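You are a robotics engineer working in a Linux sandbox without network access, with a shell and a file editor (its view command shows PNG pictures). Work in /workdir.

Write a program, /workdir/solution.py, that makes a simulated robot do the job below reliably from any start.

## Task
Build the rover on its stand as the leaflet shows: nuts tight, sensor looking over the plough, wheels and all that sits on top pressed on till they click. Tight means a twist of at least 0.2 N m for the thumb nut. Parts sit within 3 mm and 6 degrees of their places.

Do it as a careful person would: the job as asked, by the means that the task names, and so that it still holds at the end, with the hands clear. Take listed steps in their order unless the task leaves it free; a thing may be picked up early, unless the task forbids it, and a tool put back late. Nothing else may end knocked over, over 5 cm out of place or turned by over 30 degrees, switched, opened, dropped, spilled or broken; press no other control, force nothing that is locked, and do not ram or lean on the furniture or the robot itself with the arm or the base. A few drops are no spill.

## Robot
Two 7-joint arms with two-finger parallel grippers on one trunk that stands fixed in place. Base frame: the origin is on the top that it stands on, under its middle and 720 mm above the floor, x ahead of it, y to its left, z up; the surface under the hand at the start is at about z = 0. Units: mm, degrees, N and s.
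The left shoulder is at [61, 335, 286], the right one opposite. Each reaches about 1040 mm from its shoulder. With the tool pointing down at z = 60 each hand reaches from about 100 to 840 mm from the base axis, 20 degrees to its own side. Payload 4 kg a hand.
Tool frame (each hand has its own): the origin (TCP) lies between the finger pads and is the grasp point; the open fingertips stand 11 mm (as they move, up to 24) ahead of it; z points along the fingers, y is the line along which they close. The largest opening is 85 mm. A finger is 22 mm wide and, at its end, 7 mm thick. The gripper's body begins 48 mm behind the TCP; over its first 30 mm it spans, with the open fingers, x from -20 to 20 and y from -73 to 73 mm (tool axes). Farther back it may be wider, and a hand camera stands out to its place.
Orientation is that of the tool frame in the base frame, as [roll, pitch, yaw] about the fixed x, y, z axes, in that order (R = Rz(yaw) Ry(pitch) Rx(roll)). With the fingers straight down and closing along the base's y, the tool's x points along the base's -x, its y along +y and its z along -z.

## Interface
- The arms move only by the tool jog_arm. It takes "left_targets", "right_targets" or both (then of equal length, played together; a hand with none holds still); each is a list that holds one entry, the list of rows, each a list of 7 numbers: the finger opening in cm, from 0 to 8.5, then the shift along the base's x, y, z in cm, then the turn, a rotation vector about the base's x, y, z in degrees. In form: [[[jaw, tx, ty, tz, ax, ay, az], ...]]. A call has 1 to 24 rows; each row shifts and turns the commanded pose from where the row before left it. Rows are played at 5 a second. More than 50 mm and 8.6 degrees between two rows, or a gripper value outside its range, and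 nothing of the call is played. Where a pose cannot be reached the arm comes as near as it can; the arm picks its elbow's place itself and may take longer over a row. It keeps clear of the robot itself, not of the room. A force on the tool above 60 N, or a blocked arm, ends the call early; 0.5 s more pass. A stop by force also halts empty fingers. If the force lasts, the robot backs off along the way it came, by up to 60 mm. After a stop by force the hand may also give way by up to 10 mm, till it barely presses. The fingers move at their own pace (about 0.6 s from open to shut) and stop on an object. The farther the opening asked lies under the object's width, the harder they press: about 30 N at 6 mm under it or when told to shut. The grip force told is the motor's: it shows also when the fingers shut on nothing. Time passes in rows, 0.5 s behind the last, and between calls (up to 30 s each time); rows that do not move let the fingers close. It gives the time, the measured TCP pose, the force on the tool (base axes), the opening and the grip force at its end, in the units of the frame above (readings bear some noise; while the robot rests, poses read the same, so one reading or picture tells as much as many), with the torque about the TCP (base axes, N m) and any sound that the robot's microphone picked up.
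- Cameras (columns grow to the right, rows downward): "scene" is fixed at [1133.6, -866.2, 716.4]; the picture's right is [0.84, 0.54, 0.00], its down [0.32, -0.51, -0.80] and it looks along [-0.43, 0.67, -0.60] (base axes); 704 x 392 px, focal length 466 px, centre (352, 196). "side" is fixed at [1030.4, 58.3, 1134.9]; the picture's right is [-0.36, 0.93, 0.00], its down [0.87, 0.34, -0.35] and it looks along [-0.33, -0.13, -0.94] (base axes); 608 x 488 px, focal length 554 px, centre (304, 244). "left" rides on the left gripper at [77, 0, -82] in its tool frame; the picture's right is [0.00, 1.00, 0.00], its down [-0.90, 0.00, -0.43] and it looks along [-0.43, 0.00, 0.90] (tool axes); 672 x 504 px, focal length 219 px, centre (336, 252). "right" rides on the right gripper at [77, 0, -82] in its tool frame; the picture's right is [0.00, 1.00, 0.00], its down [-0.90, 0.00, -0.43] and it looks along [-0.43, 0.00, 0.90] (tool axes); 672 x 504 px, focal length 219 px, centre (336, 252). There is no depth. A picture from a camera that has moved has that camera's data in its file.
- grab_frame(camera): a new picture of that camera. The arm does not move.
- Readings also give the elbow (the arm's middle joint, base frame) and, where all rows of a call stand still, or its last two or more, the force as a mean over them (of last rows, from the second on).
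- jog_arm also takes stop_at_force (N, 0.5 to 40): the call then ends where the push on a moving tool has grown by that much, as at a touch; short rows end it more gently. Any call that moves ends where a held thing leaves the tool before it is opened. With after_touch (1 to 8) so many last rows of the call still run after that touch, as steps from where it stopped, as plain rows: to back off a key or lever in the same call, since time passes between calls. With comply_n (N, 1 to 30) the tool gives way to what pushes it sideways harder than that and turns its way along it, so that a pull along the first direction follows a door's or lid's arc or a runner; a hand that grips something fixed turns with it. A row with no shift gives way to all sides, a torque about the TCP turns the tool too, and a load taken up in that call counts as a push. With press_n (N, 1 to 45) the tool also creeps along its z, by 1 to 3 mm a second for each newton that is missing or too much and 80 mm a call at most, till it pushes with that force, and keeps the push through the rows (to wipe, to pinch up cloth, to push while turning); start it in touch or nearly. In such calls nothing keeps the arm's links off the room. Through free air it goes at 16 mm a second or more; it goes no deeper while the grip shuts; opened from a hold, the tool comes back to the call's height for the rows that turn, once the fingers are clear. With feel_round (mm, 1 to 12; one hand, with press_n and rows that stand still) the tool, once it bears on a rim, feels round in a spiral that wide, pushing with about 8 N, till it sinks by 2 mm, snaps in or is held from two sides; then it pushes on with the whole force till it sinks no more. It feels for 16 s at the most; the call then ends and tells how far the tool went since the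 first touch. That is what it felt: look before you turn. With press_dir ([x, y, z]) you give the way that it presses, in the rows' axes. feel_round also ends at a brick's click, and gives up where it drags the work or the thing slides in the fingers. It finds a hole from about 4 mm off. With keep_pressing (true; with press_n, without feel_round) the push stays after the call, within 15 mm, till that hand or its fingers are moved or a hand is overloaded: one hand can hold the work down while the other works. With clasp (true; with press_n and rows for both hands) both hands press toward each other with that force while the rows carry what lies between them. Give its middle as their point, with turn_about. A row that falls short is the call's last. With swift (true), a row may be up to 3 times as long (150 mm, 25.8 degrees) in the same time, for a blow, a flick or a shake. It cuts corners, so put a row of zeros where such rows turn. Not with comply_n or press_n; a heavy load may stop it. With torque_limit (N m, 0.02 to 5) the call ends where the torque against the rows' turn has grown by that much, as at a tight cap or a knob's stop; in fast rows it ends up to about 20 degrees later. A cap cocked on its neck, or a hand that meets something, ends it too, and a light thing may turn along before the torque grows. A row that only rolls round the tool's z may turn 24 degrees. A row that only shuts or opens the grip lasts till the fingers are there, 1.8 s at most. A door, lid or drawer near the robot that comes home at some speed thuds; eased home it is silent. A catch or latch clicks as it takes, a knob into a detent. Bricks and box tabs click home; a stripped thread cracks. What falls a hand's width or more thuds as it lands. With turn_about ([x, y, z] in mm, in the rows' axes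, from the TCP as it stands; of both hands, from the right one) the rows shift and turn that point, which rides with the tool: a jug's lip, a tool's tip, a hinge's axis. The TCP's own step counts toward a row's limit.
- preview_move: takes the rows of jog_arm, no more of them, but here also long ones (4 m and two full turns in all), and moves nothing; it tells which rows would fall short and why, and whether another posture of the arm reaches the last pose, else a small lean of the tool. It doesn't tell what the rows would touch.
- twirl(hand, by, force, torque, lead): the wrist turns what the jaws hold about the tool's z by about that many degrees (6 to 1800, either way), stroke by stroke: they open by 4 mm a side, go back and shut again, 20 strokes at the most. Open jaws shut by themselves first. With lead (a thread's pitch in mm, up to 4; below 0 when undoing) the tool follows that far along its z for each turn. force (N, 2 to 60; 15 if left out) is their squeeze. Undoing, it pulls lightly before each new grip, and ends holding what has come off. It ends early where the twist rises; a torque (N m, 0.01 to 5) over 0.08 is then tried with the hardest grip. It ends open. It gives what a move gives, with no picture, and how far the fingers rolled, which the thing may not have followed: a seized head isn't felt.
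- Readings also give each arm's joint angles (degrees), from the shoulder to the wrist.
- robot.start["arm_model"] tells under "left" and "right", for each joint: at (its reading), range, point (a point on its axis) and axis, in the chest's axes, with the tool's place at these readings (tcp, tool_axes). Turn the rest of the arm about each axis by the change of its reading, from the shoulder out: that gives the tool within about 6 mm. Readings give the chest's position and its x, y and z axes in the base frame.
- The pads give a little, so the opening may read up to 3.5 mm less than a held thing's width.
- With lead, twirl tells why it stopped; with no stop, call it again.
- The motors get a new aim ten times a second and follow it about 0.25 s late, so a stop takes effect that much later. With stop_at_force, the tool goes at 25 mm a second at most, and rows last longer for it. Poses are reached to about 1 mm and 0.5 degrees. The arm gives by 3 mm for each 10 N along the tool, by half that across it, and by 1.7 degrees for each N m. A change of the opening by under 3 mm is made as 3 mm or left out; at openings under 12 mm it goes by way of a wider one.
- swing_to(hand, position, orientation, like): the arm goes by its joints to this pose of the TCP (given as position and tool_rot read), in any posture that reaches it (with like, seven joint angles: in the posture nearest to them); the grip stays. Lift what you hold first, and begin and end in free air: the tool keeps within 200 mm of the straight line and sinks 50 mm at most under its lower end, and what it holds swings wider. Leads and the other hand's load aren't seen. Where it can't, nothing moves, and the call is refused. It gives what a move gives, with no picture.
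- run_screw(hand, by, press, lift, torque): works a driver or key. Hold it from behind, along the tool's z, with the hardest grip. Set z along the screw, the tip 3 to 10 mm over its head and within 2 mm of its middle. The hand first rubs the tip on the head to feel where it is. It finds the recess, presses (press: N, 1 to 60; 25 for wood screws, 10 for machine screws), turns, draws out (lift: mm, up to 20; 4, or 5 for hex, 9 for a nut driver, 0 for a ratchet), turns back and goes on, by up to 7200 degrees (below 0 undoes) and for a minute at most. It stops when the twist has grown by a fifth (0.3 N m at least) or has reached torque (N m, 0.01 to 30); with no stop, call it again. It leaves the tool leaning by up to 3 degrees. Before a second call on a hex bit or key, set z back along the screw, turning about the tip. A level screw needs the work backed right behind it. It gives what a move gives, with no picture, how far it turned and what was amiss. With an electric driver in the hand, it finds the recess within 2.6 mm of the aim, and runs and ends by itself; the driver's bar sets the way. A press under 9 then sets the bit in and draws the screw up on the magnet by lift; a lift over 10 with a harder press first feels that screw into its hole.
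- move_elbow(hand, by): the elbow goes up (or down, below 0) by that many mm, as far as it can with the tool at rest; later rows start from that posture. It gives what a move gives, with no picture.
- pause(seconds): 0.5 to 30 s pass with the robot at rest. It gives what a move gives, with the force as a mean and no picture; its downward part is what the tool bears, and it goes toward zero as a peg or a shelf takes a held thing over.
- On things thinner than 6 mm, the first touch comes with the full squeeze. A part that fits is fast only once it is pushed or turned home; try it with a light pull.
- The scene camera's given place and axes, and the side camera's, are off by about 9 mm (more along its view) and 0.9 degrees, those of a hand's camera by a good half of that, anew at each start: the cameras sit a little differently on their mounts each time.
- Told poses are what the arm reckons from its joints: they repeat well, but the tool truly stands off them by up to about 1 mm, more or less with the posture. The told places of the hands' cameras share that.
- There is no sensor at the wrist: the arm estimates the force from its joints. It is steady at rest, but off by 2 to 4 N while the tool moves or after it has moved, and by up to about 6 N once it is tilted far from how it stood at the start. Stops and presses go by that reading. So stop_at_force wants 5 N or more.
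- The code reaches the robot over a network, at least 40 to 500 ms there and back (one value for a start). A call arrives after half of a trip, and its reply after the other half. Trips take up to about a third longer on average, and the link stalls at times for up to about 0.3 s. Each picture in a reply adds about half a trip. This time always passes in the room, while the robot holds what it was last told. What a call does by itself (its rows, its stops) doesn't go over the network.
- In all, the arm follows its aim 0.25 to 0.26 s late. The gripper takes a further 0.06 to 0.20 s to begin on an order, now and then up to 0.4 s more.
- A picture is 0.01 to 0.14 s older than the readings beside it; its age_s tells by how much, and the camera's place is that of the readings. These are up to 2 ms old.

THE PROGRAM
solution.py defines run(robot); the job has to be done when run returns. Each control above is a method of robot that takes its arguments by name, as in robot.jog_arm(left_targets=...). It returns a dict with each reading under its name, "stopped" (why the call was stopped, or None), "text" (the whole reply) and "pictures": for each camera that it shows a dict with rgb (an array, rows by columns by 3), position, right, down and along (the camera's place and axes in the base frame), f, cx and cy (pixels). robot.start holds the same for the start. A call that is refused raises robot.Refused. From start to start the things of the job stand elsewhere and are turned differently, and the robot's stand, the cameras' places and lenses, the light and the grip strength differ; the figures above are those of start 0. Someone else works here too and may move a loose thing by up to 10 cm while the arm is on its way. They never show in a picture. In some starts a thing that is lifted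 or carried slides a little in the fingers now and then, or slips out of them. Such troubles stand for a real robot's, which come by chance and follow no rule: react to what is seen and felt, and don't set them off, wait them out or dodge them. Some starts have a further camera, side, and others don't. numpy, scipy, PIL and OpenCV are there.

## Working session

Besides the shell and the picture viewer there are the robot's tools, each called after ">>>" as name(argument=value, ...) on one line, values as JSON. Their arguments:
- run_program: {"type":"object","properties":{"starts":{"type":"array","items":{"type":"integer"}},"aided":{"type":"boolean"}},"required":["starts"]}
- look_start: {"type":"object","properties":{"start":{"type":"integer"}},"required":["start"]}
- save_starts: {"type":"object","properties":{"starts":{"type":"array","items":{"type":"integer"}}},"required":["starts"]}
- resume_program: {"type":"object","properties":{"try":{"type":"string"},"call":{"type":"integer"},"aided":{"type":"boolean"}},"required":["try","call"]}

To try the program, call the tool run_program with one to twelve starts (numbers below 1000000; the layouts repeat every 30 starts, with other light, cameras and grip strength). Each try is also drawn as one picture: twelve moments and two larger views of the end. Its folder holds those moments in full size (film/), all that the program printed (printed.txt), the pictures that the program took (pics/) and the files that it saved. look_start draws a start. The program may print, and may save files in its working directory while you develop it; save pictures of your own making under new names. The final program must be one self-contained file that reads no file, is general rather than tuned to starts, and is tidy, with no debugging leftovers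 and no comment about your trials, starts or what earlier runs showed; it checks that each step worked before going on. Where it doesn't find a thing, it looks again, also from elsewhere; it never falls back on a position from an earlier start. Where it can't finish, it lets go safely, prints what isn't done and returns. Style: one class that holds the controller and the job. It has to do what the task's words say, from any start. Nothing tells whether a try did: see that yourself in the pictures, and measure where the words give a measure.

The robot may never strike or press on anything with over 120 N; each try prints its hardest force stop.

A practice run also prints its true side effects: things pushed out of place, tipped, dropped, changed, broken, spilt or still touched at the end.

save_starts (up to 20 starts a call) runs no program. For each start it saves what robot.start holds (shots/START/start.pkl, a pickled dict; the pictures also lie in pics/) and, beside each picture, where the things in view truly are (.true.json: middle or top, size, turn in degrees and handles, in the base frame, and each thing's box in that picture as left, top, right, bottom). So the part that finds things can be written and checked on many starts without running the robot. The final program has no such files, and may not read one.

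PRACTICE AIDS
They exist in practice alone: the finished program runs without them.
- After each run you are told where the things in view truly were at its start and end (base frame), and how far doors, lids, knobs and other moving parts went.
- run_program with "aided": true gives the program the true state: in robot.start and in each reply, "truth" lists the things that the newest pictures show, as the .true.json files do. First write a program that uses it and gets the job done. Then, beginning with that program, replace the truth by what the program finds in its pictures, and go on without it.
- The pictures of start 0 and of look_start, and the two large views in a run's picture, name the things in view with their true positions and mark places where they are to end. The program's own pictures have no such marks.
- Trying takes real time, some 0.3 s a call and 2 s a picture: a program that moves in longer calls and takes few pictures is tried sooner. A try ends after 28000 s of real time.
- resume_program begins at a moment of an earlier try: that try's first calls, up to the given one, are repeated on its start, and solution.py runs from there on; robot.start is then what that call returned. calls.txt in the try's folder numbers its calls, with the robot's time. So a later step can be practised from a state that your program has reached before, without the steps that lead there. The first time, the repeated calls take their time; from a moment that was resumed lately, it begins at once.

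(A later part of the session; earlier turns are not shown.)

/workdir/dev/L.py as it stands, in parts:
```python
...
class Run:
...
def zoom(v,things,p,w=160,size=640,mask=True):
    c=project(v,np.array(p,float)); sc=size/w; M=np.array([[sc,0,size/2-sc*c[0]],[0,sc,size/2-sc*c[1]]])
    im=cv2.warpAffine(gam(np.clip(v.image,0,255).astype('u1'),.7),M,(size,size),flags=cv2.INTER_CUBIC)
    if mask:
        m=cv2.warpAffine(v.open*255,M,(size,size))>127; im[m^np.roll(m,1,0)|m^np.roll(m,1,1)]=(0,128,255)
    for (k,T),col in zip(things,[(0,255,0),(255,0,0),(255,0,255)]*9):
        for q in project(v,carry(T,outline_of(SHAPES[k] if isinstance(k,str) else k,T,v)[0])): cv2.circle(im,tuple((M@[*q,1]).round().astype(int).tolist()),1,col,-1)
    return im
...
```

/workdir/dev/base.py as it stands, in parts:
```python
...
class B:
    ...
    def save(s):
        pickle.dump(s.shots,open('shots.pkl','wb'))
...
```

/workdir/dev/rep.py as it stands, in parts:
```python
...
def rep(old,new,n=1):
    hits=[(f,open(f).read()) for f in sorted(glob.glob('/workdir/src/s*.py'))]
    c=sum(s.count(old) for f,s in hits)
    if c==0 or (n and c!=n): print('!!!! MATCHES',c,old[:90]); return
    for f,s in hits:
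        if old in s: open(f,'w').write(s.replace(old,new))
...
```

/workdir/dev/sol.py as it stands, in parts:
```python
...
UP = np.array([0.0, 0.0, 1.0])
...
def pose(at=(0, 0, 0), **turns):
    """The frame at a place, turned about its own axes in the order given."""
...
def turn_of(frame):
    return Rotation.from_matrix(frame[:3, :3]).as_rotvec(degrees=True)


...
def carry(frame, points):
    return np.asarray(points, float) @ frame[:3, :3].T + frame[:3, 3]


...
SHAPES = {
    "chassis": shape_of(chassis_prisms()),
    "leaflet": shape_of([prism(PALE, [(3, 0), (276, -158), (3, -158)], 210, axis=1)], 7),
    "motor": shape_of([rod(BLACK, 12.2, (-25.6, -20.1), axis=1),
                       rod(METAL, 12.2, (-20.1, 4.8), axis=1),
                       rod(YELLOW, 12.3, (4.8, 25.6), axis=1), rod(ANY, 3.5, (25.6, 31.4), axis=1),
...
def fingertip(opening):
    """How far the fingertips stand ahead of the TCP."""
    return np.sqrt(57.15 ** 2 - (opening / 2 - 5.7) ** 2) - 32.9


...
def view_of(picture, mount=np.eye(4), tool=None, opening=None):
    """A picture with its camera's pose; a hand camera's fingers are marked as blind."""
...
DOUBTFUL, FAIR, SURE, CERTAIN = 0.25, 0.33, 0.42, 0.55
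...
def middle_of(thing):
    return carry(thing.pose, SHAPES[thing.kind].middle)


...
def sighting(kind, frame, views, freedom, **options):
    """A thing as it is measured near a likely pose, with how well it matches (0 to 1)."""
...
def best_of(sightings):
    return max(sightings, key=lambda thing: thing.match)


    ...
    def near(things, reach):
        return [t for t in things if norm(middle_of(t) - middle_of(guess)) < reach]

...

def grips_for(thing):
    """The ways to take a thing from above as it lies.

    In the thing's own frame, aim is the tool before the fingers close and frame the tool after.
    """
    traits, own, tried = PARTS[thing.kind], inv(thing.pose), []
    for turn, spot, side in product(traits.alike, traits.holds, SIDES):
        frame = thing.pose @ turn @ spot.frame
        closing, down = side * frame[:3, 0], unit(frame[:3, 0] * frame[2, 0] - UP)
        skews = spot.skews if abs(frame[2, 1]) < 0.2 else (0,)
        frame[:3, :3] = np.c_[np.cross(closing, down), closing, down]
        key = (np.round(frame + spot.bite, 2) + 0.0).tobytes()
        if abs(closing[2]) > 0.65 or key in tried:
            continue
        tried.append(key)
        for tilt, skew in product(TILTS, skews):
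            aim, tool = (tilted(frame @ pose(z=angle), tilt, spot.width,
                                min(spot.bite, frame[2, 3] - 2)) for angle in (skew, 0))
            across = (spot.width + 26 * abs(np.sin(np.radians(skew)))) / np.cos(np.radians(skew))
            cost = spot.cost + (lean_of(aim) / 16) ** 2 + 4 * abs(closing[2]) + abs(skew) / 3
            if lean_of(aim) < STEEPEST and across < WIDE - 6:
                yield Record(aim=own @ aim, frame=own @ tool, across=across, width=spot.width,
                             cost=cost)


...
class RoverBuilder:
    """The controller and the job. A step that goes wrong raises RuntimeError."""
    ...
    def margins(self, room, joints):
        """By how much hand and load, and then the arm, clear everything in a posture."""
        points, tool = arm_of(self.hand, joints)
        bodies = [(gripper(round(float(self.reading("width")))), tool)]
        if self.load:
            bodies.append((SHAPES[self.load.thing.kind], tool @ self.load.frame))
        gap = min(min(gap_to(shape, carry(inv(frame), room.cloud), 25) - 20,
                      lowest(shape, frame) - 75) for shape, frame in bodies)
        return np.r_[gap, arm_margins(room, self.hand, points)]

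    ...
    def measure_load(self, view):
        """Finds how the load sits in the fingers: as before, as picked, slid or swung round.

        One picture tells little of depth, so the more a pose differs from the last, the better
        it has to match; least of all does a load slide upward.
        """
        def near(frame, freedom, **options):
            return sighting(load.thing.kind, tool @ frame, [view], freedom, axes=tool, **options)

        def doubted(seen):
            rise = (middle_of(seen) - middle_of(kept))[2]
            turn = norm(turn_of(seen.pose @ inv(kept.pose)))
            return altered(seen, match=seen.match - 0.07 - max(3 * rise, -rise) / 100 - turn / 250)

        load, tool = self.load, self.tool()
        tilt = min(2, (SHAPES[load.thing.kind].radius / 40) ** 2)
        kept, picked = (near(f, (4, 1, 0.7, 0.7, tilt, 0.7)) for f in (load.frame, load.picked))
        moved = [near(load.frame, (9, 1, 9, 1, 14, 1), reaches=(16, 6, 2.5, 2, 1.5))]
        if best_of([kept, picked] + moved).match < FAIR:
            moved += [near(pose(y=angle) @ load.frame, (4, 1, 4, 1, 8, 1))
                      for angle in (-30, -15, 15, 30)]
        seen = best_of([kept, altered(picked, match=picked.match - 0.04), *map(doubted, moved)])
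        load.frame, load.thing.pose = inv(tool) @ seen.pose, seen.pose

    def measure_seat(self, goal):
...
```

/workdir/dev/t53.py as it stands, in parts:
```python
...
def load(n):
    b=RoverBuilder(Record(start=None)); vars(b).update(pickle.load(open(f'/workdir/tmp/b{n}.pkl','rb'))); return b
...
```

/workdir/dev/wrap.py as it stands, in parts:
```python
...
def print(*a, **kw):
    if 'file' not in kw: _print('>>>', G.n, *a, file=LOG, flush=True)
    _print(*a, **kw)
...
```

View /workdir/tmp/a.jpg

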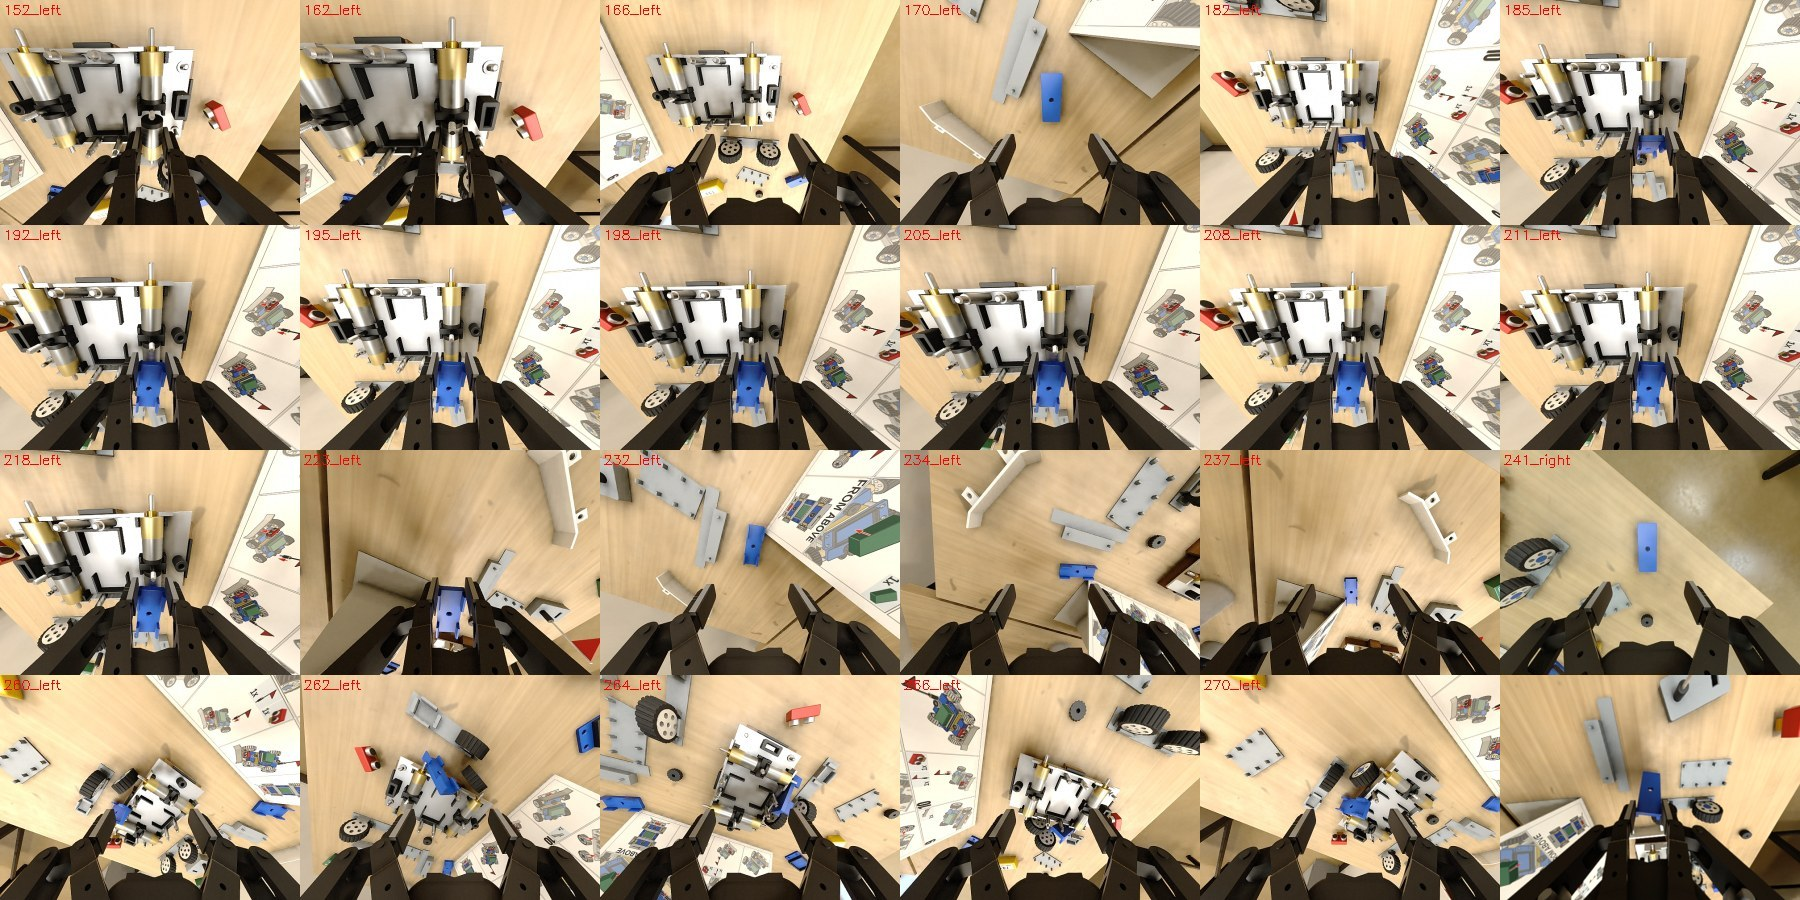

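```bash
cd /workdir && cat > dev/t60.py <<'E'
import sys,glob,cv2,numpy as np
from PIL import Image
ims=[]
for d in sorted(glob.glob('/workdir/runs/'+sys.argv[1])):
    F=sorted(glob.glob(d+'/film/*.png'))
    pair=[np.array(Image.open(f).convert('RGB').crop((170,80,500,340)).resize((440,346),Image.LANCZOS)) for f in (F[0],F[-1])]
    im=np.hstack(pair+[np.zeros((346,10,3),'u1')]); cv2.putText(im,d.split('start')[1],(5,335),0,.8,(255,0,0),2); ims.append(im)
ims+=[ims[0]*0]*(len(ims)%2)
Image.fromarray(np.vstack([np.hstack(ims[i:i+2]) for i in range(0,len(ims),2)])).save(sys.argv[2],quality=90)
E
python dev/t60.py '047*' tmp/a.jpg; python dev/t60.py '048*' tmp/b.jpg; awk '$1>=140 && $1<=225' runs/047_start114/calls.txt | tr '\n' ';'
```

```text
140 242.5 s jog_arm;141 243.8 s jog_arm;142 243.9 s grab_frame;143 255.3 s swing_to;144 256.1 s jog_arm;145 256.1 s grab_frame;146 257.5 s jog_arm;147 261.0 s jog_arm;148 261.8 s jog_arm;149 262.5 s jog_arm;150 263.3 s jog_arm;151 264.4 s jog_arm;152 265.1 s jog_arm;153 266.5 s jog_arm;154 267.4 s jog_arm;155 270.4 s swing_to;156 270.4 s grab_frame;157 271.5 s jog_arm;158 273.8 s jog_arm;159 273.9 s grab_frame;160 274.9 s jog_arm;161 275.6 s jog_arm;162 276.4 s jog_arm;163 279.7 s jog_arm;164 296.8 s jog_arm;165 296.9 s grab_frame;166 298.3 s jog_arm;167 299.6 s jog_arm;168 299.7 s grab_frame;169 300.7 s jog_arm;170 301.6 s jog_arm;171 301.7 s grab_frame;172 302.7 s jog_arm;173 303.5 s jog_arm;174 304.2 s jog_arm;175 307.9 s jog_arm;176 325.0 s jog_arm;177 325.1 s grab_frame;178 326.5 s jog_arm;179 327.8 s jog_arm;180 327.9 s grab_frame;181 328.9 s jog_arm;182 329.8 s jog_arm;183 329.9 s grab_frame;184 330.9 s jog_arm;185 331.6 s jog_arm;186 332.4 s jog_arm;187 335.8 s jog_arm;188 352.9 s jog_arm;189 353.0 s grab_frame;190 354.4 s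 jog_arm;191 355.7 s jog_arm;192 357.4 s jog_arm;193 366.9 s swing_to;194 366.9 s grab_frame;195 370.8 s jog_arm;196 372.4 s jog_arm;197 373.7 s jog_arm;198 374.9 s jog_arm;199 376.6 s jog_arm;200 377.8 s jog_arm;201 387.1 s swing_to;202 387.1 s grab_frame;203 391.8 s swing_to;204 391.9 s grab_frame;205 396.6 s swing_to;206 396.6 s grab_frame;207 411.7 s swing_to;208 416.4 s swing_to;209 417.1 s jog_arm;210 417.1 s grab_frame;211 418.5 s jog_arm;212 422.0 s jog_arm;213 422.8 s jog_arm;214 423.5 s jog_arm;215 424.4 s jog_arm;216 425.8 s jog_arm;217 426.6 s jog_arm;218 427.9 s jog_arm;219 428.9 s jog_arm;220 429.8 s jog_arm;221 431.8 s swing_to;222 433.5 s jog_arm;223 437.2 s swing_to;224 438.6 s jog_arm;225 439.3 s jog_arm;
```

View /workdir/tmp/a.jpg

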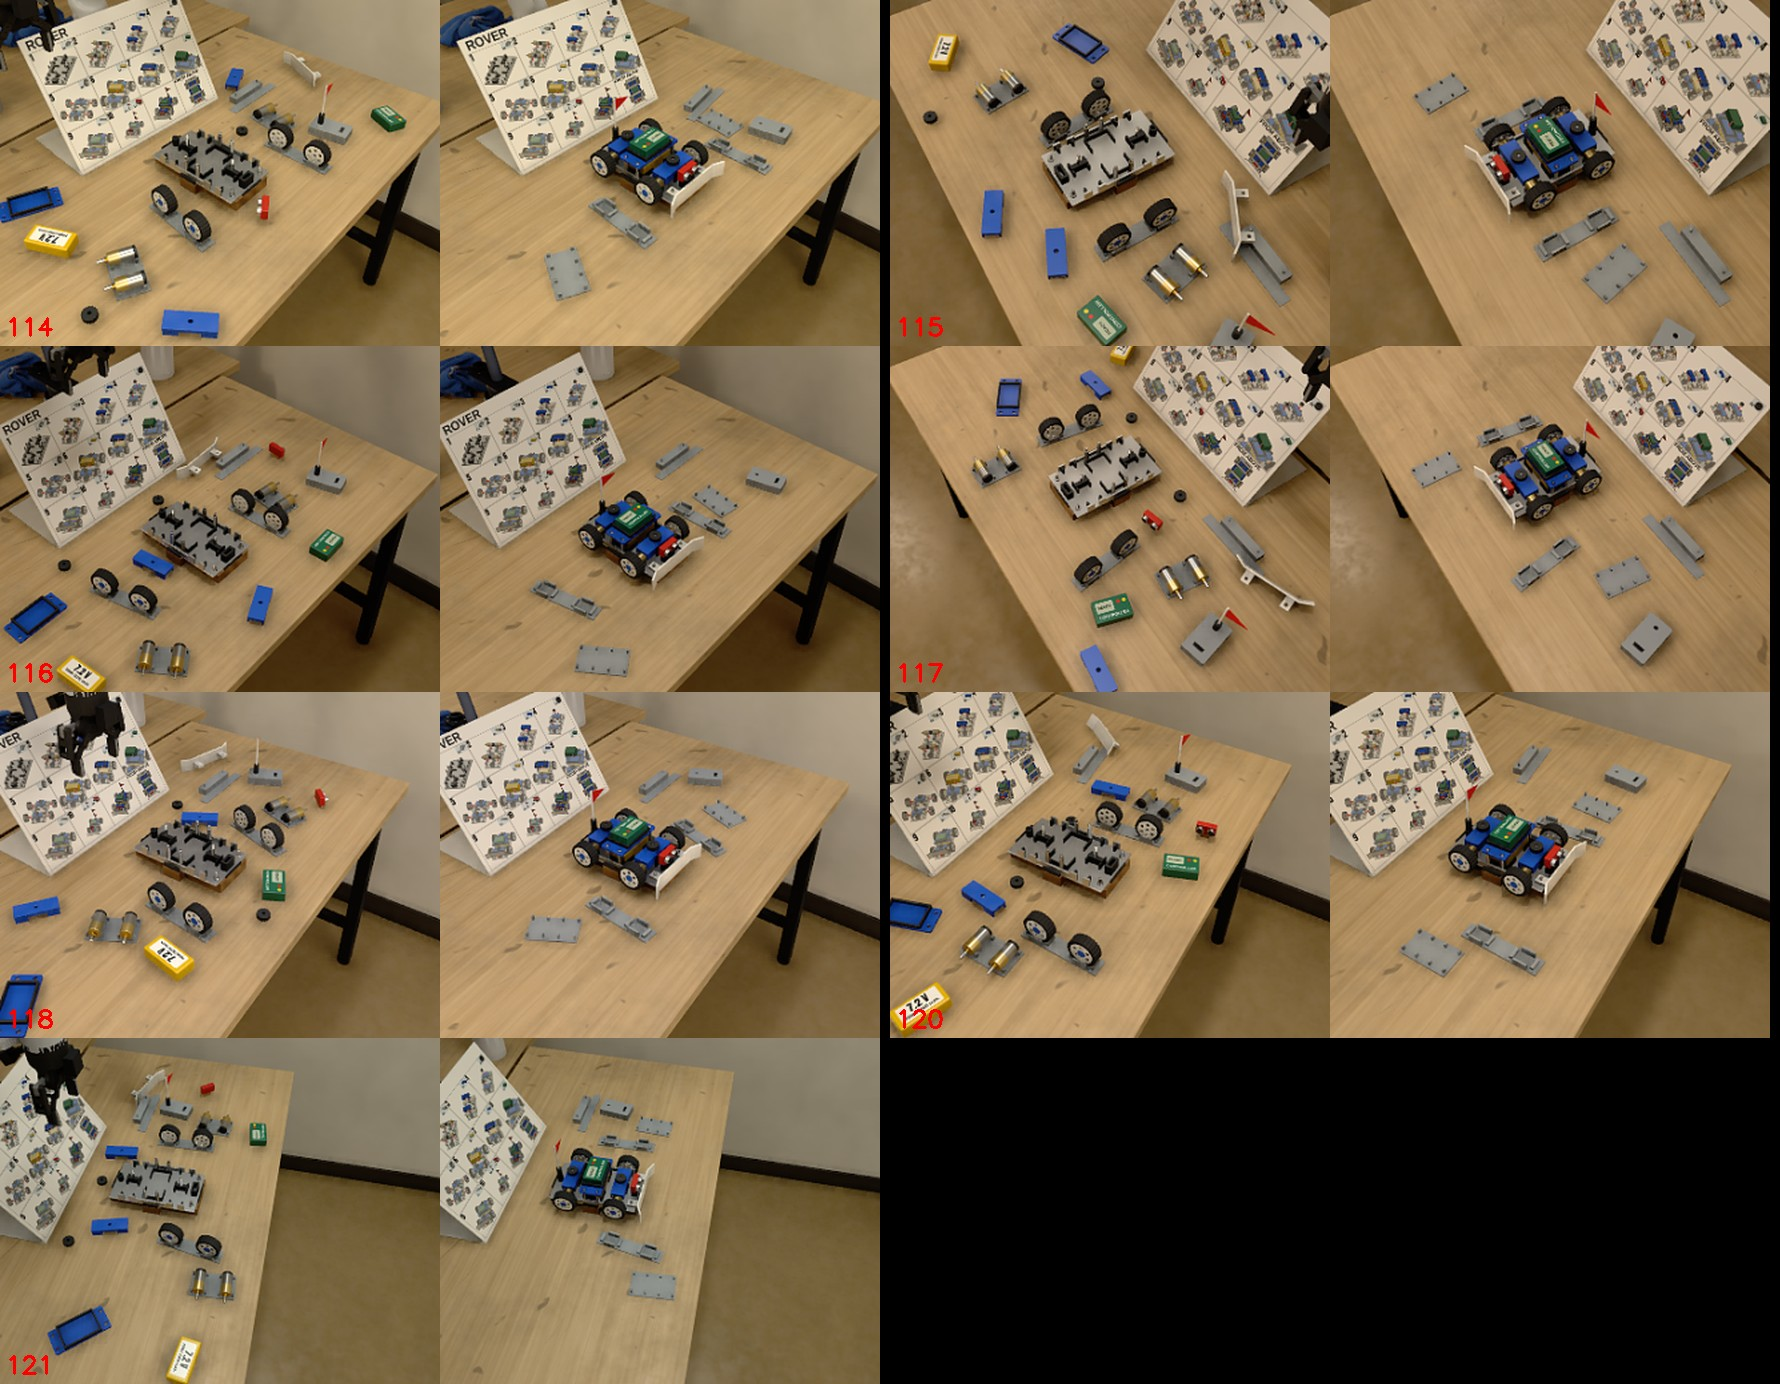

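View /workdir/tmp/b.jpg

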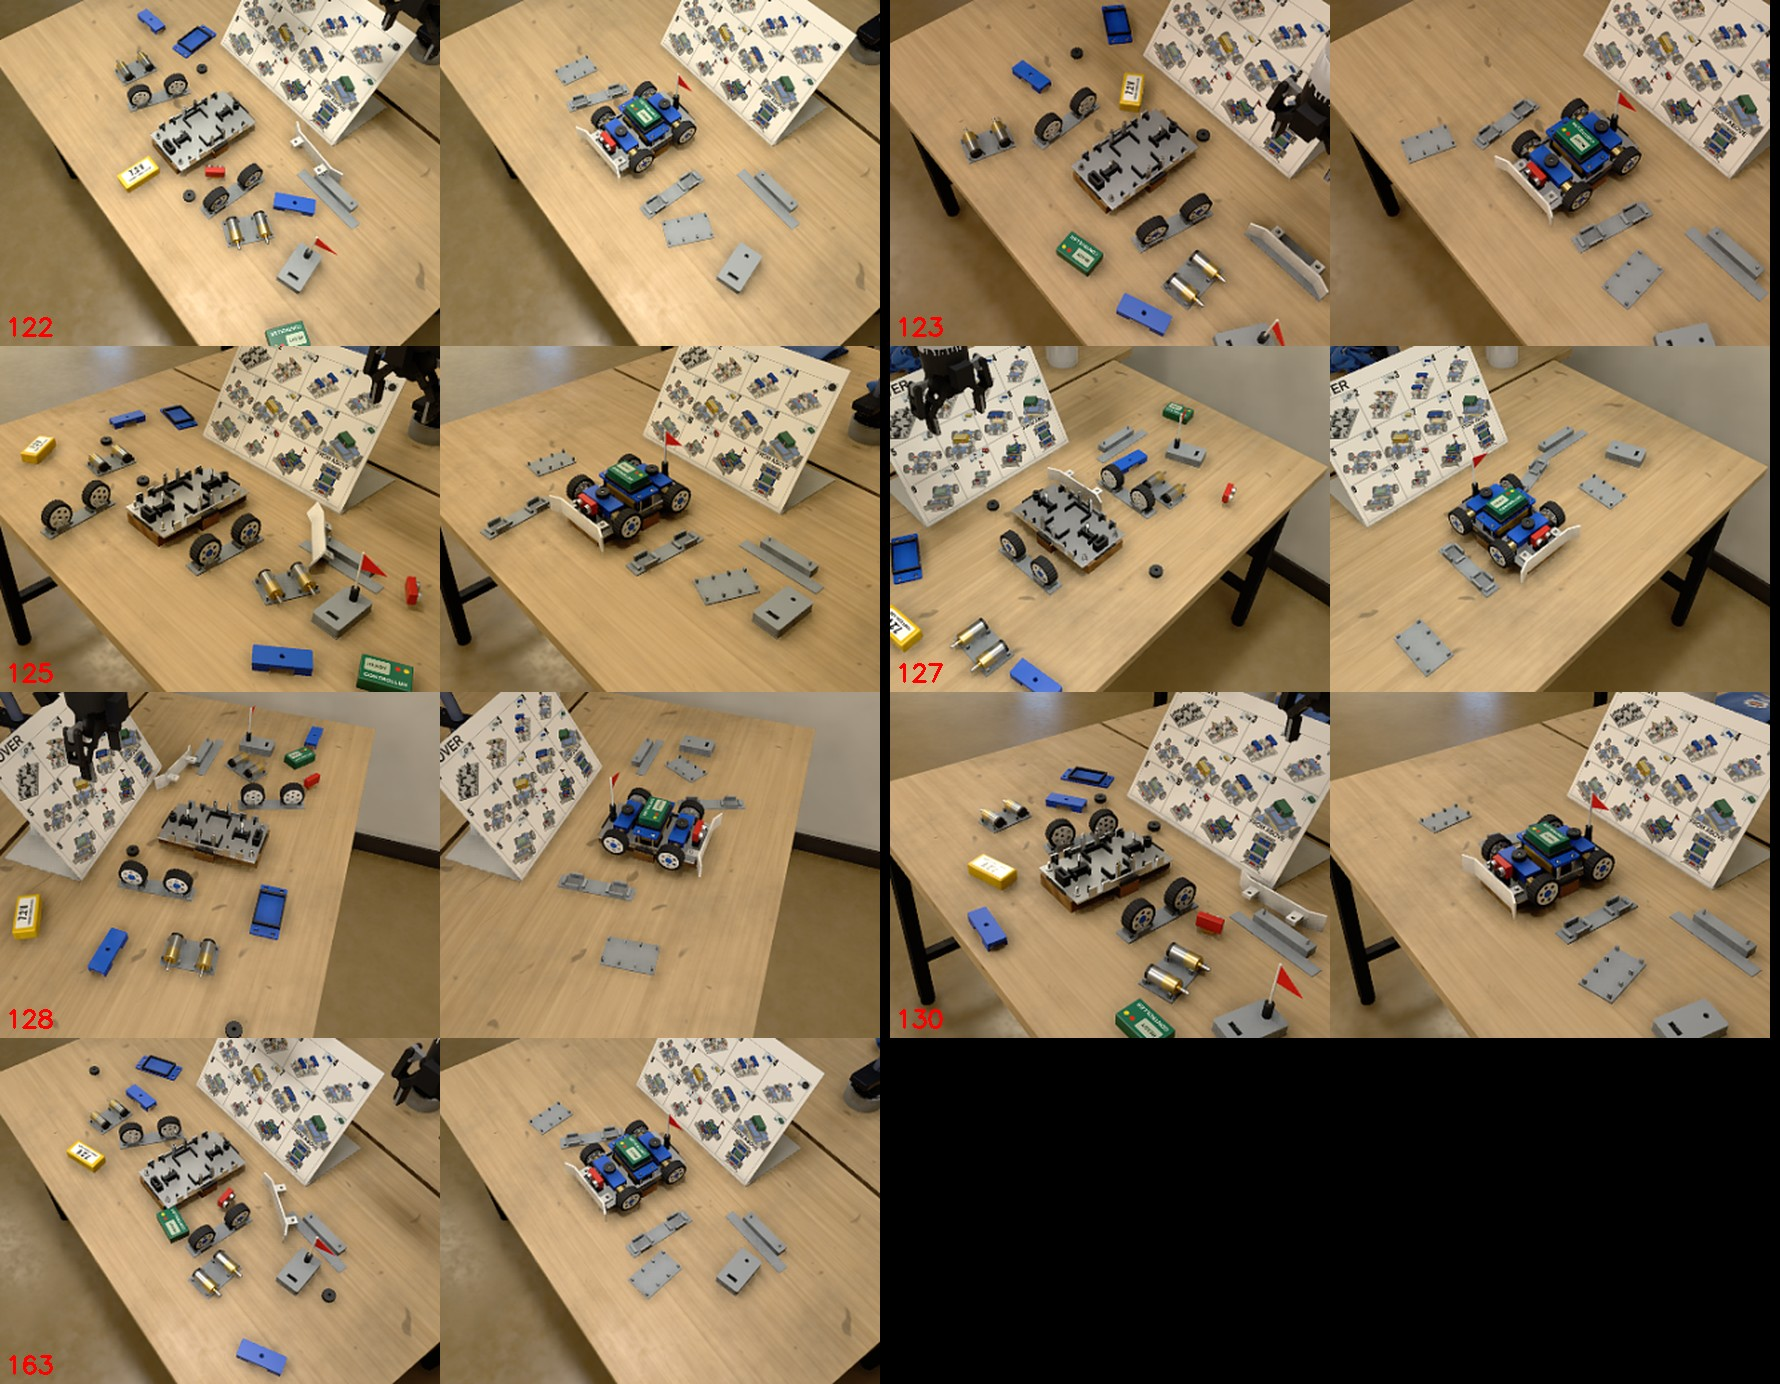

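```bash
cd /workdir/dev && (python t51.py 047_start114 12 | head -1) && cat > t61.py <<'E'
from L import *
import sol as S
cam=np.eye(4); cam[:3,:3]=Rotation.from_matrix(np.array([[0,1,0],[-.9,0,-.43],[-.43,0,.9]]).T).as_matrix(); cam[:3,3]=[77,0,-82]
def getview(run,name,start,w=34):
    b=pickle.load(open(f'/workdir/tmp/b{start}.pkl','rb')); f=f'/workdir/runs/{run}_start{start}/pics/{name}'
    p=json.load(open(f+'.json')); p['rgb']=np.array(Image.open(f+'.png').convert('RGB'))
    tool=S.view_of(p).told@inv(cam)
    return S.view_of(p,b['mounts'][name.split('_')[1]],tool,w),tool
def picked(s):
    t=Record(kind='clamp',pose=pose((500,0,0)))
    for g in sorted(grips_for(t),key=lambda g:g.cost):
        f=inv(g.frame)
        if abs(carry(f,SHAPES['clamp'].middle)[0]-22*s)<1: return f
CASES=[('050','179_right',127,1),('048','179_right',127,1),('048','186_right',127,1),('047','182_left',114,-1),('047','185_left',114,-1),('047','192_left',114,-1),('047','195_left',114,-1),('047','223_left',114,-1)]
if __name__=='__main__':
  ims=[]
  for run,name,start,s in CASES:
    v,tool=getview(run,name,start); P=picked(s); tip=(fingertip(34)-6)*UP; R=[]; t0=time.time()
    k=sighting('clamp',tool@P,[v],(4,1,.7,.7,1.4,.7),axes=tool)
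    for a,sl in product((-130,-110,-90,-70,-50,50,70,90,110,130),(0,18)):
        f=pose(tip,y=a)@pose(-tip-[sl*np.sign(a),0,0])@P
        r=sighting('clamp',tool@f,[v],(9,1,9,1,14,1),reaches=(16,6,2.5,2,1.5),axes=tool); r.a=a; r.sl=sl; R.append(r)
    R.sort(key=lambda r:-r.match)
    print(name,'kept %.2f'%k.match,'%.1fs'%(time.time()-t0),[(r.a,r.sl,round(r.match,2),round(turn_of(inv(tool)@r.pose@inv(P))[1]),carry(inv(tool),middle_of(r)).round()[[0,2]].tolist()) for r in R[:4]])
    ims.append(zoom(v,[('clamp',R[0].pose)],carry(tool,tip+[0,0,10]),260,450,False))
  Image.fromarray(np.vstack([np.hstack(ims[:4]),np.hstack(ims[4:])])).save('/workdir/tmp/a.jpg',quality=90)
E
python t61.py
```

```text
['004_left.png', '006_left.png', '009_left.png', '011_left.png', '014_left.png', '018_right.png', '020_right.png', '023_right.png', '025_right.png', '027_right.png', '030_right.png', '035_left.png']
179_right kept 0.02 0.4s [(-70, 18, np.float64(0.45), -69, [-1.0, 62.0]), (-90, 18, np.float64(0.4), -74, [-1.0, 60.0]), (-90, 0, np.float64(0.33), -83, [-2.0, 53.0]), (-110, 0, np.float64(0.28), -91, [-7.0, 45.0])]
179_right kept 0.12 0.4s [(-50, 18, np.float64(0.7), -32, [22.0, 49.0]), (-70, 18, np.float64(0.7), -34, [21.0, 49.0]), (-130, 18, np.float64(0.48), -131, [-25.0, 49.0]), (-50, 0, np.float64(0.48), -35, [13.0, 43.0])]
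186_right kept 0.12 0.4s [(-50, 18, np.float64(0.51), -24, [30.0, 38.0]), (-130, 18, np.float64(0.48), -131, [-27.0, 49.0]), (-130, 0, np.float64(0.45), -131, [-14.0, 34.0]), (-50, 0, np.float64(0.37), -16, [14.0, 30.0])]
182_left kept 0.04 0.4s [(-130, 0, np.float64(0.26), -133, [9.0, -0.0]), (50, 0, np.float64(0.22), 50, [-6.0, 38.0]), (-90, 0, np.float64(0.16), -104, [-3.0, -4.0]), (-110, 0, np.float64(0.12), -115, [7.0, -6.0])]
185_left kept 0.05 0.4s [(-110, 0, np.float64(0.47), -121, [3.0, -9.0]), (-130, 18, np.float64(0.35), -132, [-2.0, 8.0]), (50, 0, np.float64(0.29), 49, [-22.0, 34.0]), (50, 18, np.float64(0.27), 43, [-22.0, 50.0])]
192_left kept 0.13 0.4s [(50, 18, np.float64(0.28), 48, [-26.0, 52.0]), (50, 0, np.float64(0.26), 48, [-11.0, 36.0]), (-50, 0, np.float64(0.17), -53, [-24.0, 0.0]), (130, 0, np.float64(0.14), 136, [12.0, 25.0])]
195_left kept 0.13 0.4s [(50, 18, np.float64(0.22), 32, [-34.0, 49.0]), (-50, 18, np.float64(0.2), -60, [-11.0, 22.0]), (90, 0, np.float64(0.2), 91, [-6.0, 46.0]), (130, 0, np.float64(0.17), 131, [6.0, 41.0])]
223_left kept 0.07 0.4s [(-110, 0, np.float64(0.24), -120, [1.0, -11.0]), (50, 18, np.float64(0.13), 38, [-33.0, 37.0]), (-50, 0, np.float64(0.11), -49, [-20.0, 5.0]), (50, 0, np.float64(0.1), 40, [-23.0, 28.0])]
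```

View /workdir/tmp/a.jpg

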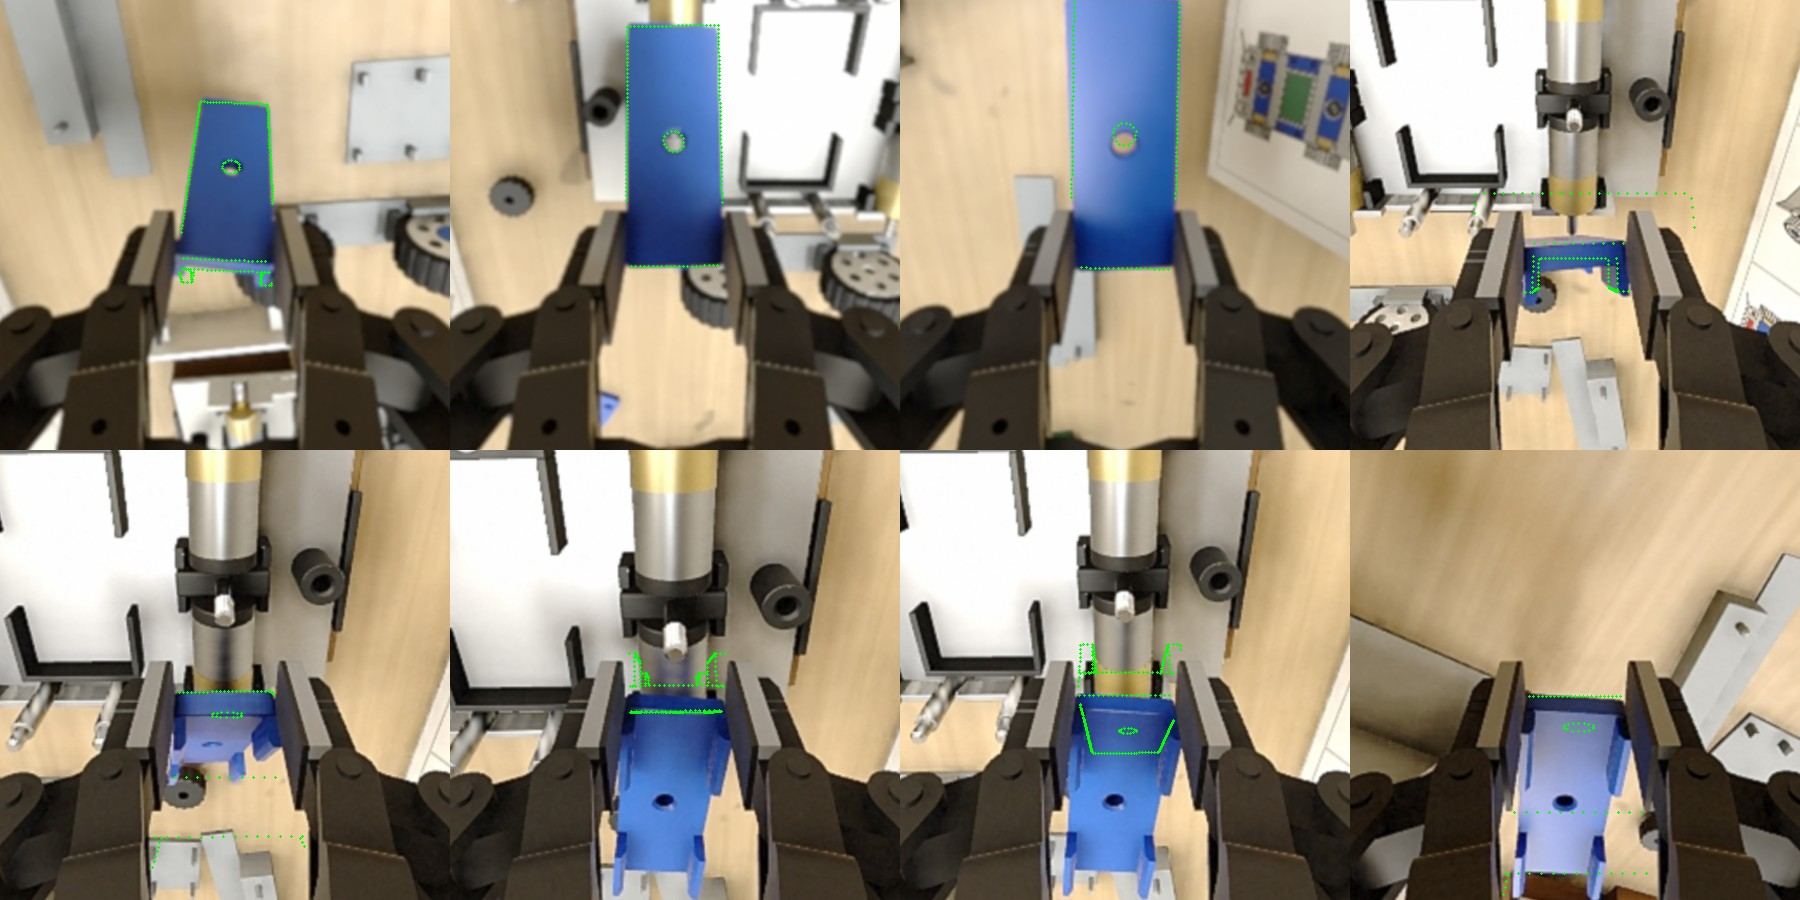

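```bash
cd /workdir && cp -r src tmp/src47 && cat dev/rep.py && sed -n 1,75p src/s1_geometry.py | grep -n "def \|Record" -A3 | head -80; grep -n "def outline_of" -A14 src/s3_vision.py; sed -n 66,92p src/s5_plan.py
```

```text
import glob
def rep(old,new,n=1):
    hits=[(f,open(f).read()) for f in sorted(glob.glob('/workdir/src/s*.py'))]
    c=sum(s.count(old) for f,s in hits)
    if c==0 or (n and c!=n): print('!!!! MATCHES',c,old[:90]); return
    for f,s in hits:
        if old in s: open(f,'w').write(s.replace(old,new))
def block(first,nxt,new):
    for f in sorted(glob.glob('/workdir/src/s*.py')):
        s=open(f).read()
        if first in s:
            a=s.index(first); b=s.index(nxt,a+1) if nxt else len(s); open(f,'w').write(s[:a]+new+s[b:]); return
    print('!!!! NO BLOCK',first)
10:from types import SimpleNamespace as Record
11-
12-import cv2
13-import numpy as np
--
26:def altered(record, **changes):
27:    return Record(**{**vars(record), **changes})
28-
29-
30:def pose(at=(0, 0, 0), **turns):
31-    """The frame at a place, turned about its own axes in the order given."""
32-    frame = np.eye(4)
33-    for axis, angle in turns.items():
--
41:def motion(steps):
42-    """The pose for a shift and a rotation vector, or the poses for an array of them."""
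43-    frames = np.tile(np.eye(4), (*steps.shape[:-1], 1, 1))
44-    turn = Rotation.from_rotvec(steps[..., 3:6].reshape(-1, 3), degrees=True)
--
50:def shifted(frame, shift):
51-    return pose(shift) @ frame
52-
53-
54:def turned(frame, turn):
55-    """The pose, turned on the spot by a rotation vector."""
56-    return motion(np.r_[frame[:3, 3], turn]) @ shifted(frame, -frame[:3, 3])
57-
--
59:def turn_of(frame):
60-    return Rotation.from_matrix(frame[:3, :3]).as_rotvec(degrees=True)
61-
62-
63:def angle_between(a, b):
64-    return np.degrees(np.arccos(np.clip(a @ b, -1, 1)))
65-
66-
67:def carry(frame, points):
68-    return np.asarray(points, float) @ frame[:3, :3].T + frame[:3, 3]
69-
70-
71:def unit(vectors):
72-    return vectors / np.maximum(norm(vectors, axis=-1, keepdims=True), 1e-9)
73-
74-
75:def span(extent):
76:def outline_of(shape, frame, view):
77-    """Points on the edges that the view shows of a shape, and the edges' directions."""
78-    eye = carry(inv(frame), view.pose[:3, 3])
79-    facing = (shape.planes[:, :3] @ eye + shape.planes[:, 3] > 0)[shape.between]
80-    edges = np.flatnonzero((facing[:, 0] != facing[:, 1]) | (facing[:, 0] & shape.sharp))
81-    ends = np.cumsum(norm(shape.runs[edges], axis=1))
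82-    marks = np.arange(0.5, ends[-1], max(1.5, ends[-1] / 1200))
83-    index = np.searchsorted(ends, marks)
84-    directions = unit(shape.runs[edges[index]])
85-    points = (shape.starts + shape.runs)[edges[index]] - (ends[index] - marks)[:, None] * directions
86-    shown = in_sight(view, shape, frame, points)
87-    return points[shown], directions[shown]
88-
89-
90-def match_edges(view, frame, points, directions, reach):


def room_of(things, shunned=()):
    """What the arms have to keep clear of, and the tool poses that they had better not use."""
    cloud = np.vstack([carry(t.pose, SHAPES[t.kind].cloud) for t in things] + [np.empty((0, 3))])
    middle = sum(t.pose[1, 3] for t in things if t.kind == "chassis")
    return Record(things=things, cloud=cloud, tall=cloud[cloud[:, 2] > 110][::2], known={},
                  sides=(min(middle - 660, -400), max(middle + 660, 400)), shunned=shunned,
                  arms={hand: arm_of(hand, joints_for(hand, parking(hand)))[0] for hand in HANDS})


def gap_to(shape, points, reach=40):
    near = ((points > shape.corners.min(0) - reach) & (points < shape.corners.max(0) + reach))
    return distance_to(shape, points[near.all(1)]).min(initial=reach)


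def swept(points, direction, lengths):
    return np.vstack([points + length * direction for length in lengths])


def arm_margins(room, hand, points):
    """By how much an arm clears tall things, the other arm and the room beside the table."""
    return [cdist(points[:-2], room.tall).min(initial=999) - 66,
            cdist(points, room.arms[OTHER[hand]]).min() - 210,
            points[:, 1].min() - room.sides[0], room.sides[1] - points[:, 1].max()]
```

```bash
cd /workdir/dev && cat > t62.py <<'E'
from L import *
import collections
st=collections.defaultdict(list)
for d in sorted(glob.glob('/workdir/runs/0[23]*/log.pkl')):
    try: r=Run(d.split('/')[3])
    except Exception as e: continue
    by=collections.defaultdict(list)
    for f in r.fits:
        if f['by']=='measure_load': by[f['n']].append(f)
    for n,F in by.items():
        if n not in r.V: continue
        T=r.V[n]['tool']; k=F[0]['kind']; P=inv(T)@F[min(1,len(F)-1)]['prior']
        tip=carry(T,(fingertip(r.V[n]['width'])-6)*UP)
        off=norm((carry(T@P,SHAPES[k].middle)-tip)[:2])
        st[k,off>12].append((max(f['match'] for f in F),r.d[-11:],n,off))
for k in sorted(st):
    m=np.array([x[0] for x in st[k]]); print(k,len(m),np.percentile(m,[0,1,5,50]).round(2),'below FAIR',(m<FAIR).sum(),'off',np.percentile([x[3] for x in st[k]],[0,50,100]).round())
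E
python t62.py
```

```text
('battery', np.False_) 164 [0.36 0.44 0.5  0.61] below FAIR 0 off [0. 2. 6.]
('clamp', np.False_) 112 [0.43 0.47 0.49 0.57] below FAIR 0 off [0. 2. 8.]
('clamp', np.True_) 204 [0.46 0.51 0.53 0.62] below FAIR 0 off [17. 22. 40.]
('controller', np.False_) 93 [0.44 0.46 0.53 0.7 ] below FAIR 0 off [0. 4. 6.]
('controller', np.True_) 12 [0.5  0.5  0.53 0.69] below FAIR 0 off [18. 20. 21.]
('deck', np.False_) 88 [0.37 0.39 0.45 0.52] below FAIR 0 off [0. 0. 4.]
('deck', np.True_) 18 [0.49 0.5  0.52 0.56] below FAIR 0 off [20. 22. 24.]
('mast', np.True_) 105 [0.26 0.37 0.46 0.61] below FAIR 1 off [18. 19. 23.]
('motor', np.False_) 571 [0.21 0.35 0.44 0.61] below FAIR 4 off [ 6. 10. 12.]
('motor', np.True_) 32 [0.24 0.27 0.38 0.61] below FAIR 1 off [12. 12. 16.]
('nut', np.False_) 328 [0.26 0.27 0.31 0.42] below FAIR 31 off [0. 0. 5.]
('plough', np.False_) 17 [0.45 0.45 0.48 0.68] below FAIR 0 off [2. 2. 8.]
('plough', np.True_) 94 [0.41 0.45 0.54 0.7 ] below FAIR 0 off [25. 30. 32.]
('sensor', np.False_) 182 [0.38 0.43 0.49 0.61] below FAIR 0 off [ 0.  4. 11.]
('sensor', np.True_) 3 [0.54 0.54 0.55 0.6 ] below FAIR 0 off [12. 12. 12.]
('wheel', np.False_) 407 [0.36 0.4  0.44 0.56] below FAIR 0 off [0. 3. 6.]
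```

```bash
cd /workdir/dev && python - <<'E'
from rep import *
rep('''def grips_for(thing):''','''def overhang_of(load):
    """How far along the tool's x a load's middle lay from the fingers when it was picked."""
    return carry(load.picked, SHAPES[load.thing.kind].middle)[0]


def swung(load, angle, slide=0):
    """How a load sits in the fingers once it has slid outward and swung down about their tips."""
    sense, tips = np.copysign(1, overhang_of(load)), (fingertip(load.width) - 6) * UP
    return pose(tips, y=-sense * angle) @ pose([sense * slide, 0, 0] - tips) @ load.picked


def grips_for(thing):''')
rep('''        """By how much hand and load, and then the arm, clear everything in a posture."""
''','''        """By how much hand and load, and then the arm, clear everything in a posture.

        A load that is held off its middle needs room to swing down.
        """
''')
rep('''            bodies.append((SHAPES[self.load.thing.kind], tool @ self.load.frame))
''','''            hanging = [swung(self.load, 80)] if abs(overhang_of(self.load)) > 18 else []
            bodies += [(SHAPES[self.load.thing.kind], tool @ frame)
                       for frame in [self.load.frame] + hanging]
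''')
rep('''        it has to match; least of all does a load slide upward.
''','''        it has to match; least of all does a load slide upward. One that is seen in none of these
        ways may hang from the fingertips.
''')
rep('''        load.frame, load.thing.pose = inv(tool) @ seen.pose, seen.pose
''','''        if seen.match < DOUBTFUL:
            moved += [around(swung(load, *how)) for how in product(range(30, 190, 20), (0, 18))]
            seen = best_of([seen] + [other for other in moved if other.match > FAIR])
        load.frame, load.thing.pose = inv(tool) @ seen.pose, seen.pose
''')
rep('''        def doubted(seen):''','''        def around(frame):
            return near(frame, (9, 1, 9, 1, 14, 1), reaches=(16, 6, 2.5, 2, 1.5))

        def doubted(seen):''')
rep('''        moved = [near(load.frame, (9, 1, 9, 1, 14, 1), reaches=(16, 6, 2.5, 2, 1.5))]
''','''        moved = [around(load.frame)]
''')
E
cat > t63.py <<'E'
from t61 import *
ims=[]
for run,name,start,s in CASES:
    v,tool=getview(run,name,start); P=picked(1)
    b=RoverBuilder(Record(start=None)); b.tool=lambda:tool; b.load=Record(thing=Record(kind='clamp'),frame=P,picked=P,width=34)
    b.measure_load(v); r=sighting('clamp',b.load.thing.pose,[v],(1,)*6,reaches=(1.5,))
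    print(name,round(r.match,2),turn_of(b.load.frame@inv(P)).round(),carry(b.load.frame,SHAPES['clamp'].middle).round())
    ims.append(zoom(v,[('clamp',b.load.thing.pose)],carry(tool,[0,0,26]),260,450,False))
Image.fromarray(np.vstack([np.hstack(ims[:4]),np.hstack(ims[4:])])).resize((1400,700)).save('/workdir/tmp/a.jpg',quality=90)
E
python t63.py; cat t57.py; cat t53.py
```

```text
179_right 0.53 [ -1. -69.   2.] [-1.  2. 62.]
179_right 0.72 [  0. -32.  -1.] [22. -1. 49.]
186_right 0.81 [  0. -12.  -1.] [30. -1. 35.]
182_left 0.04 [-0.  0. -0.] [22. -1. 19.]
185_left 0.34 [   1. -140.   -1.] [-37.   0.  38.]
192_left 0.04 [-0.  0.  0.] [19.  0. 19.]
195_left 0.03 [-0.  0. -0.] [20. -0. 19.]
223_left 0.01 [ 0. -0. -0.] [22. -0. 19.]
from t56 import *
def fall(t):
    sh=SHAPES[t.kind]; F=[resting(sh,h@nearest_rest(t)) for h in turns('z',72)]
    f=min(F,key=lambda f:twist_between(t.kind,f,t.pose)); return shifted(f,(middle_of(t)-carry(f,sh.middle))*[1,1,0])
def whole(b,kinds=PARTS):
    o=[]
    for kind in kinds:
        for n in range(12):
            if not b.free_seats(kind): break
            try: p=b.next_move(kind)
            except RuntimeError as e: return o+[f'STUCK {kind}']
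            t=p.thing
            if p.grip.width and p.seat is not None and not p.askew:
                b.loose=[u for u in b.loose if u is not t]; b.built=b.built+[altered(t,pose=p.goal,seat=p.seat)]
            else:
                o.append(f"{kind}:{t.kind}{'' if p.grip.width else ' RAKE' if p.rakes else ' TOP'}({p.cost:.0f})"); t.pose=p.goal
                if min(tilts_from_rests(t.kind,t.pose))>3 and p.grip.width and p.seat is None: o.append('tipped'); t.pose=fall(t)
        else: return o+[f'LOOP {kind}']
    return o
if __name__=='__main__':
    k=int(sys.argv[2])
    for i in range(k,int(sys.argv[3]),2):
        t0=time.time()
        b=fresh(i) if sys.argv[1]=='-' else case(sys.argv[1],i)[0]
        print(i,*whole(b),f'{time.time()-t0:.0f}s',flush=True)
from L import *
def load(n):
    b=RoverBuilder(Record(start=None)); vars(b).update(pickle.load(open(f'/workdir/tmp/b{n}.pkl','rb'))); return b
def virt(b,kind,count=9,far=None):
    for t in sorted([t for t in b.loose if t.kind==kind],key=lambda t:-norm(t.pose[:3,3]-b.chassis.pose[:3,3]))[:count]:
        s=b.free_seats(kind)[0]; b.loose=[u for u in b.loose if u is not t]; b.built=b.built+[altered(t,pose=b.chassis.pose@s,seat=s)]
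def show(p):
    if not p: return None
    A=p.thing.pose@p.grip.aim
    return f"{p.thing.kind} {p.thing.pose[:3,3].round()}->{p.goal[:3,3].round()} {p.hand} cost {p.cost:.1f} w {p.grip.width} open {p.take.opening:.0f} rakes {getattr(p,'rakes',None)} tool {desc(A)}"
if __name__=='__main__':
    b=load(102); nut=min([t for t in b.loose if t.kind=='nut'],key=lambda t:norm(t.pose[:3,3]-b.chassis.pose[:3,3]))
    print('before',show(grippable(b.room(nut),nut)))
    virt(b,'motor'); print('motors',show(grippable(b.room(nut),nut)))
    virt(b,'clamp'); virt(b,'nut',1); print('clamps',show(grippable(b.room(nut),nut)))
    t=time.time(); print(show(b.next_move('nut')),time.time()-t)
    nut.pose=shifted(nut.pose,[-2,-12,0])
    t=time.time(); print(show(plan_drag(b.room(nut),nut)),time.time()-t)
```

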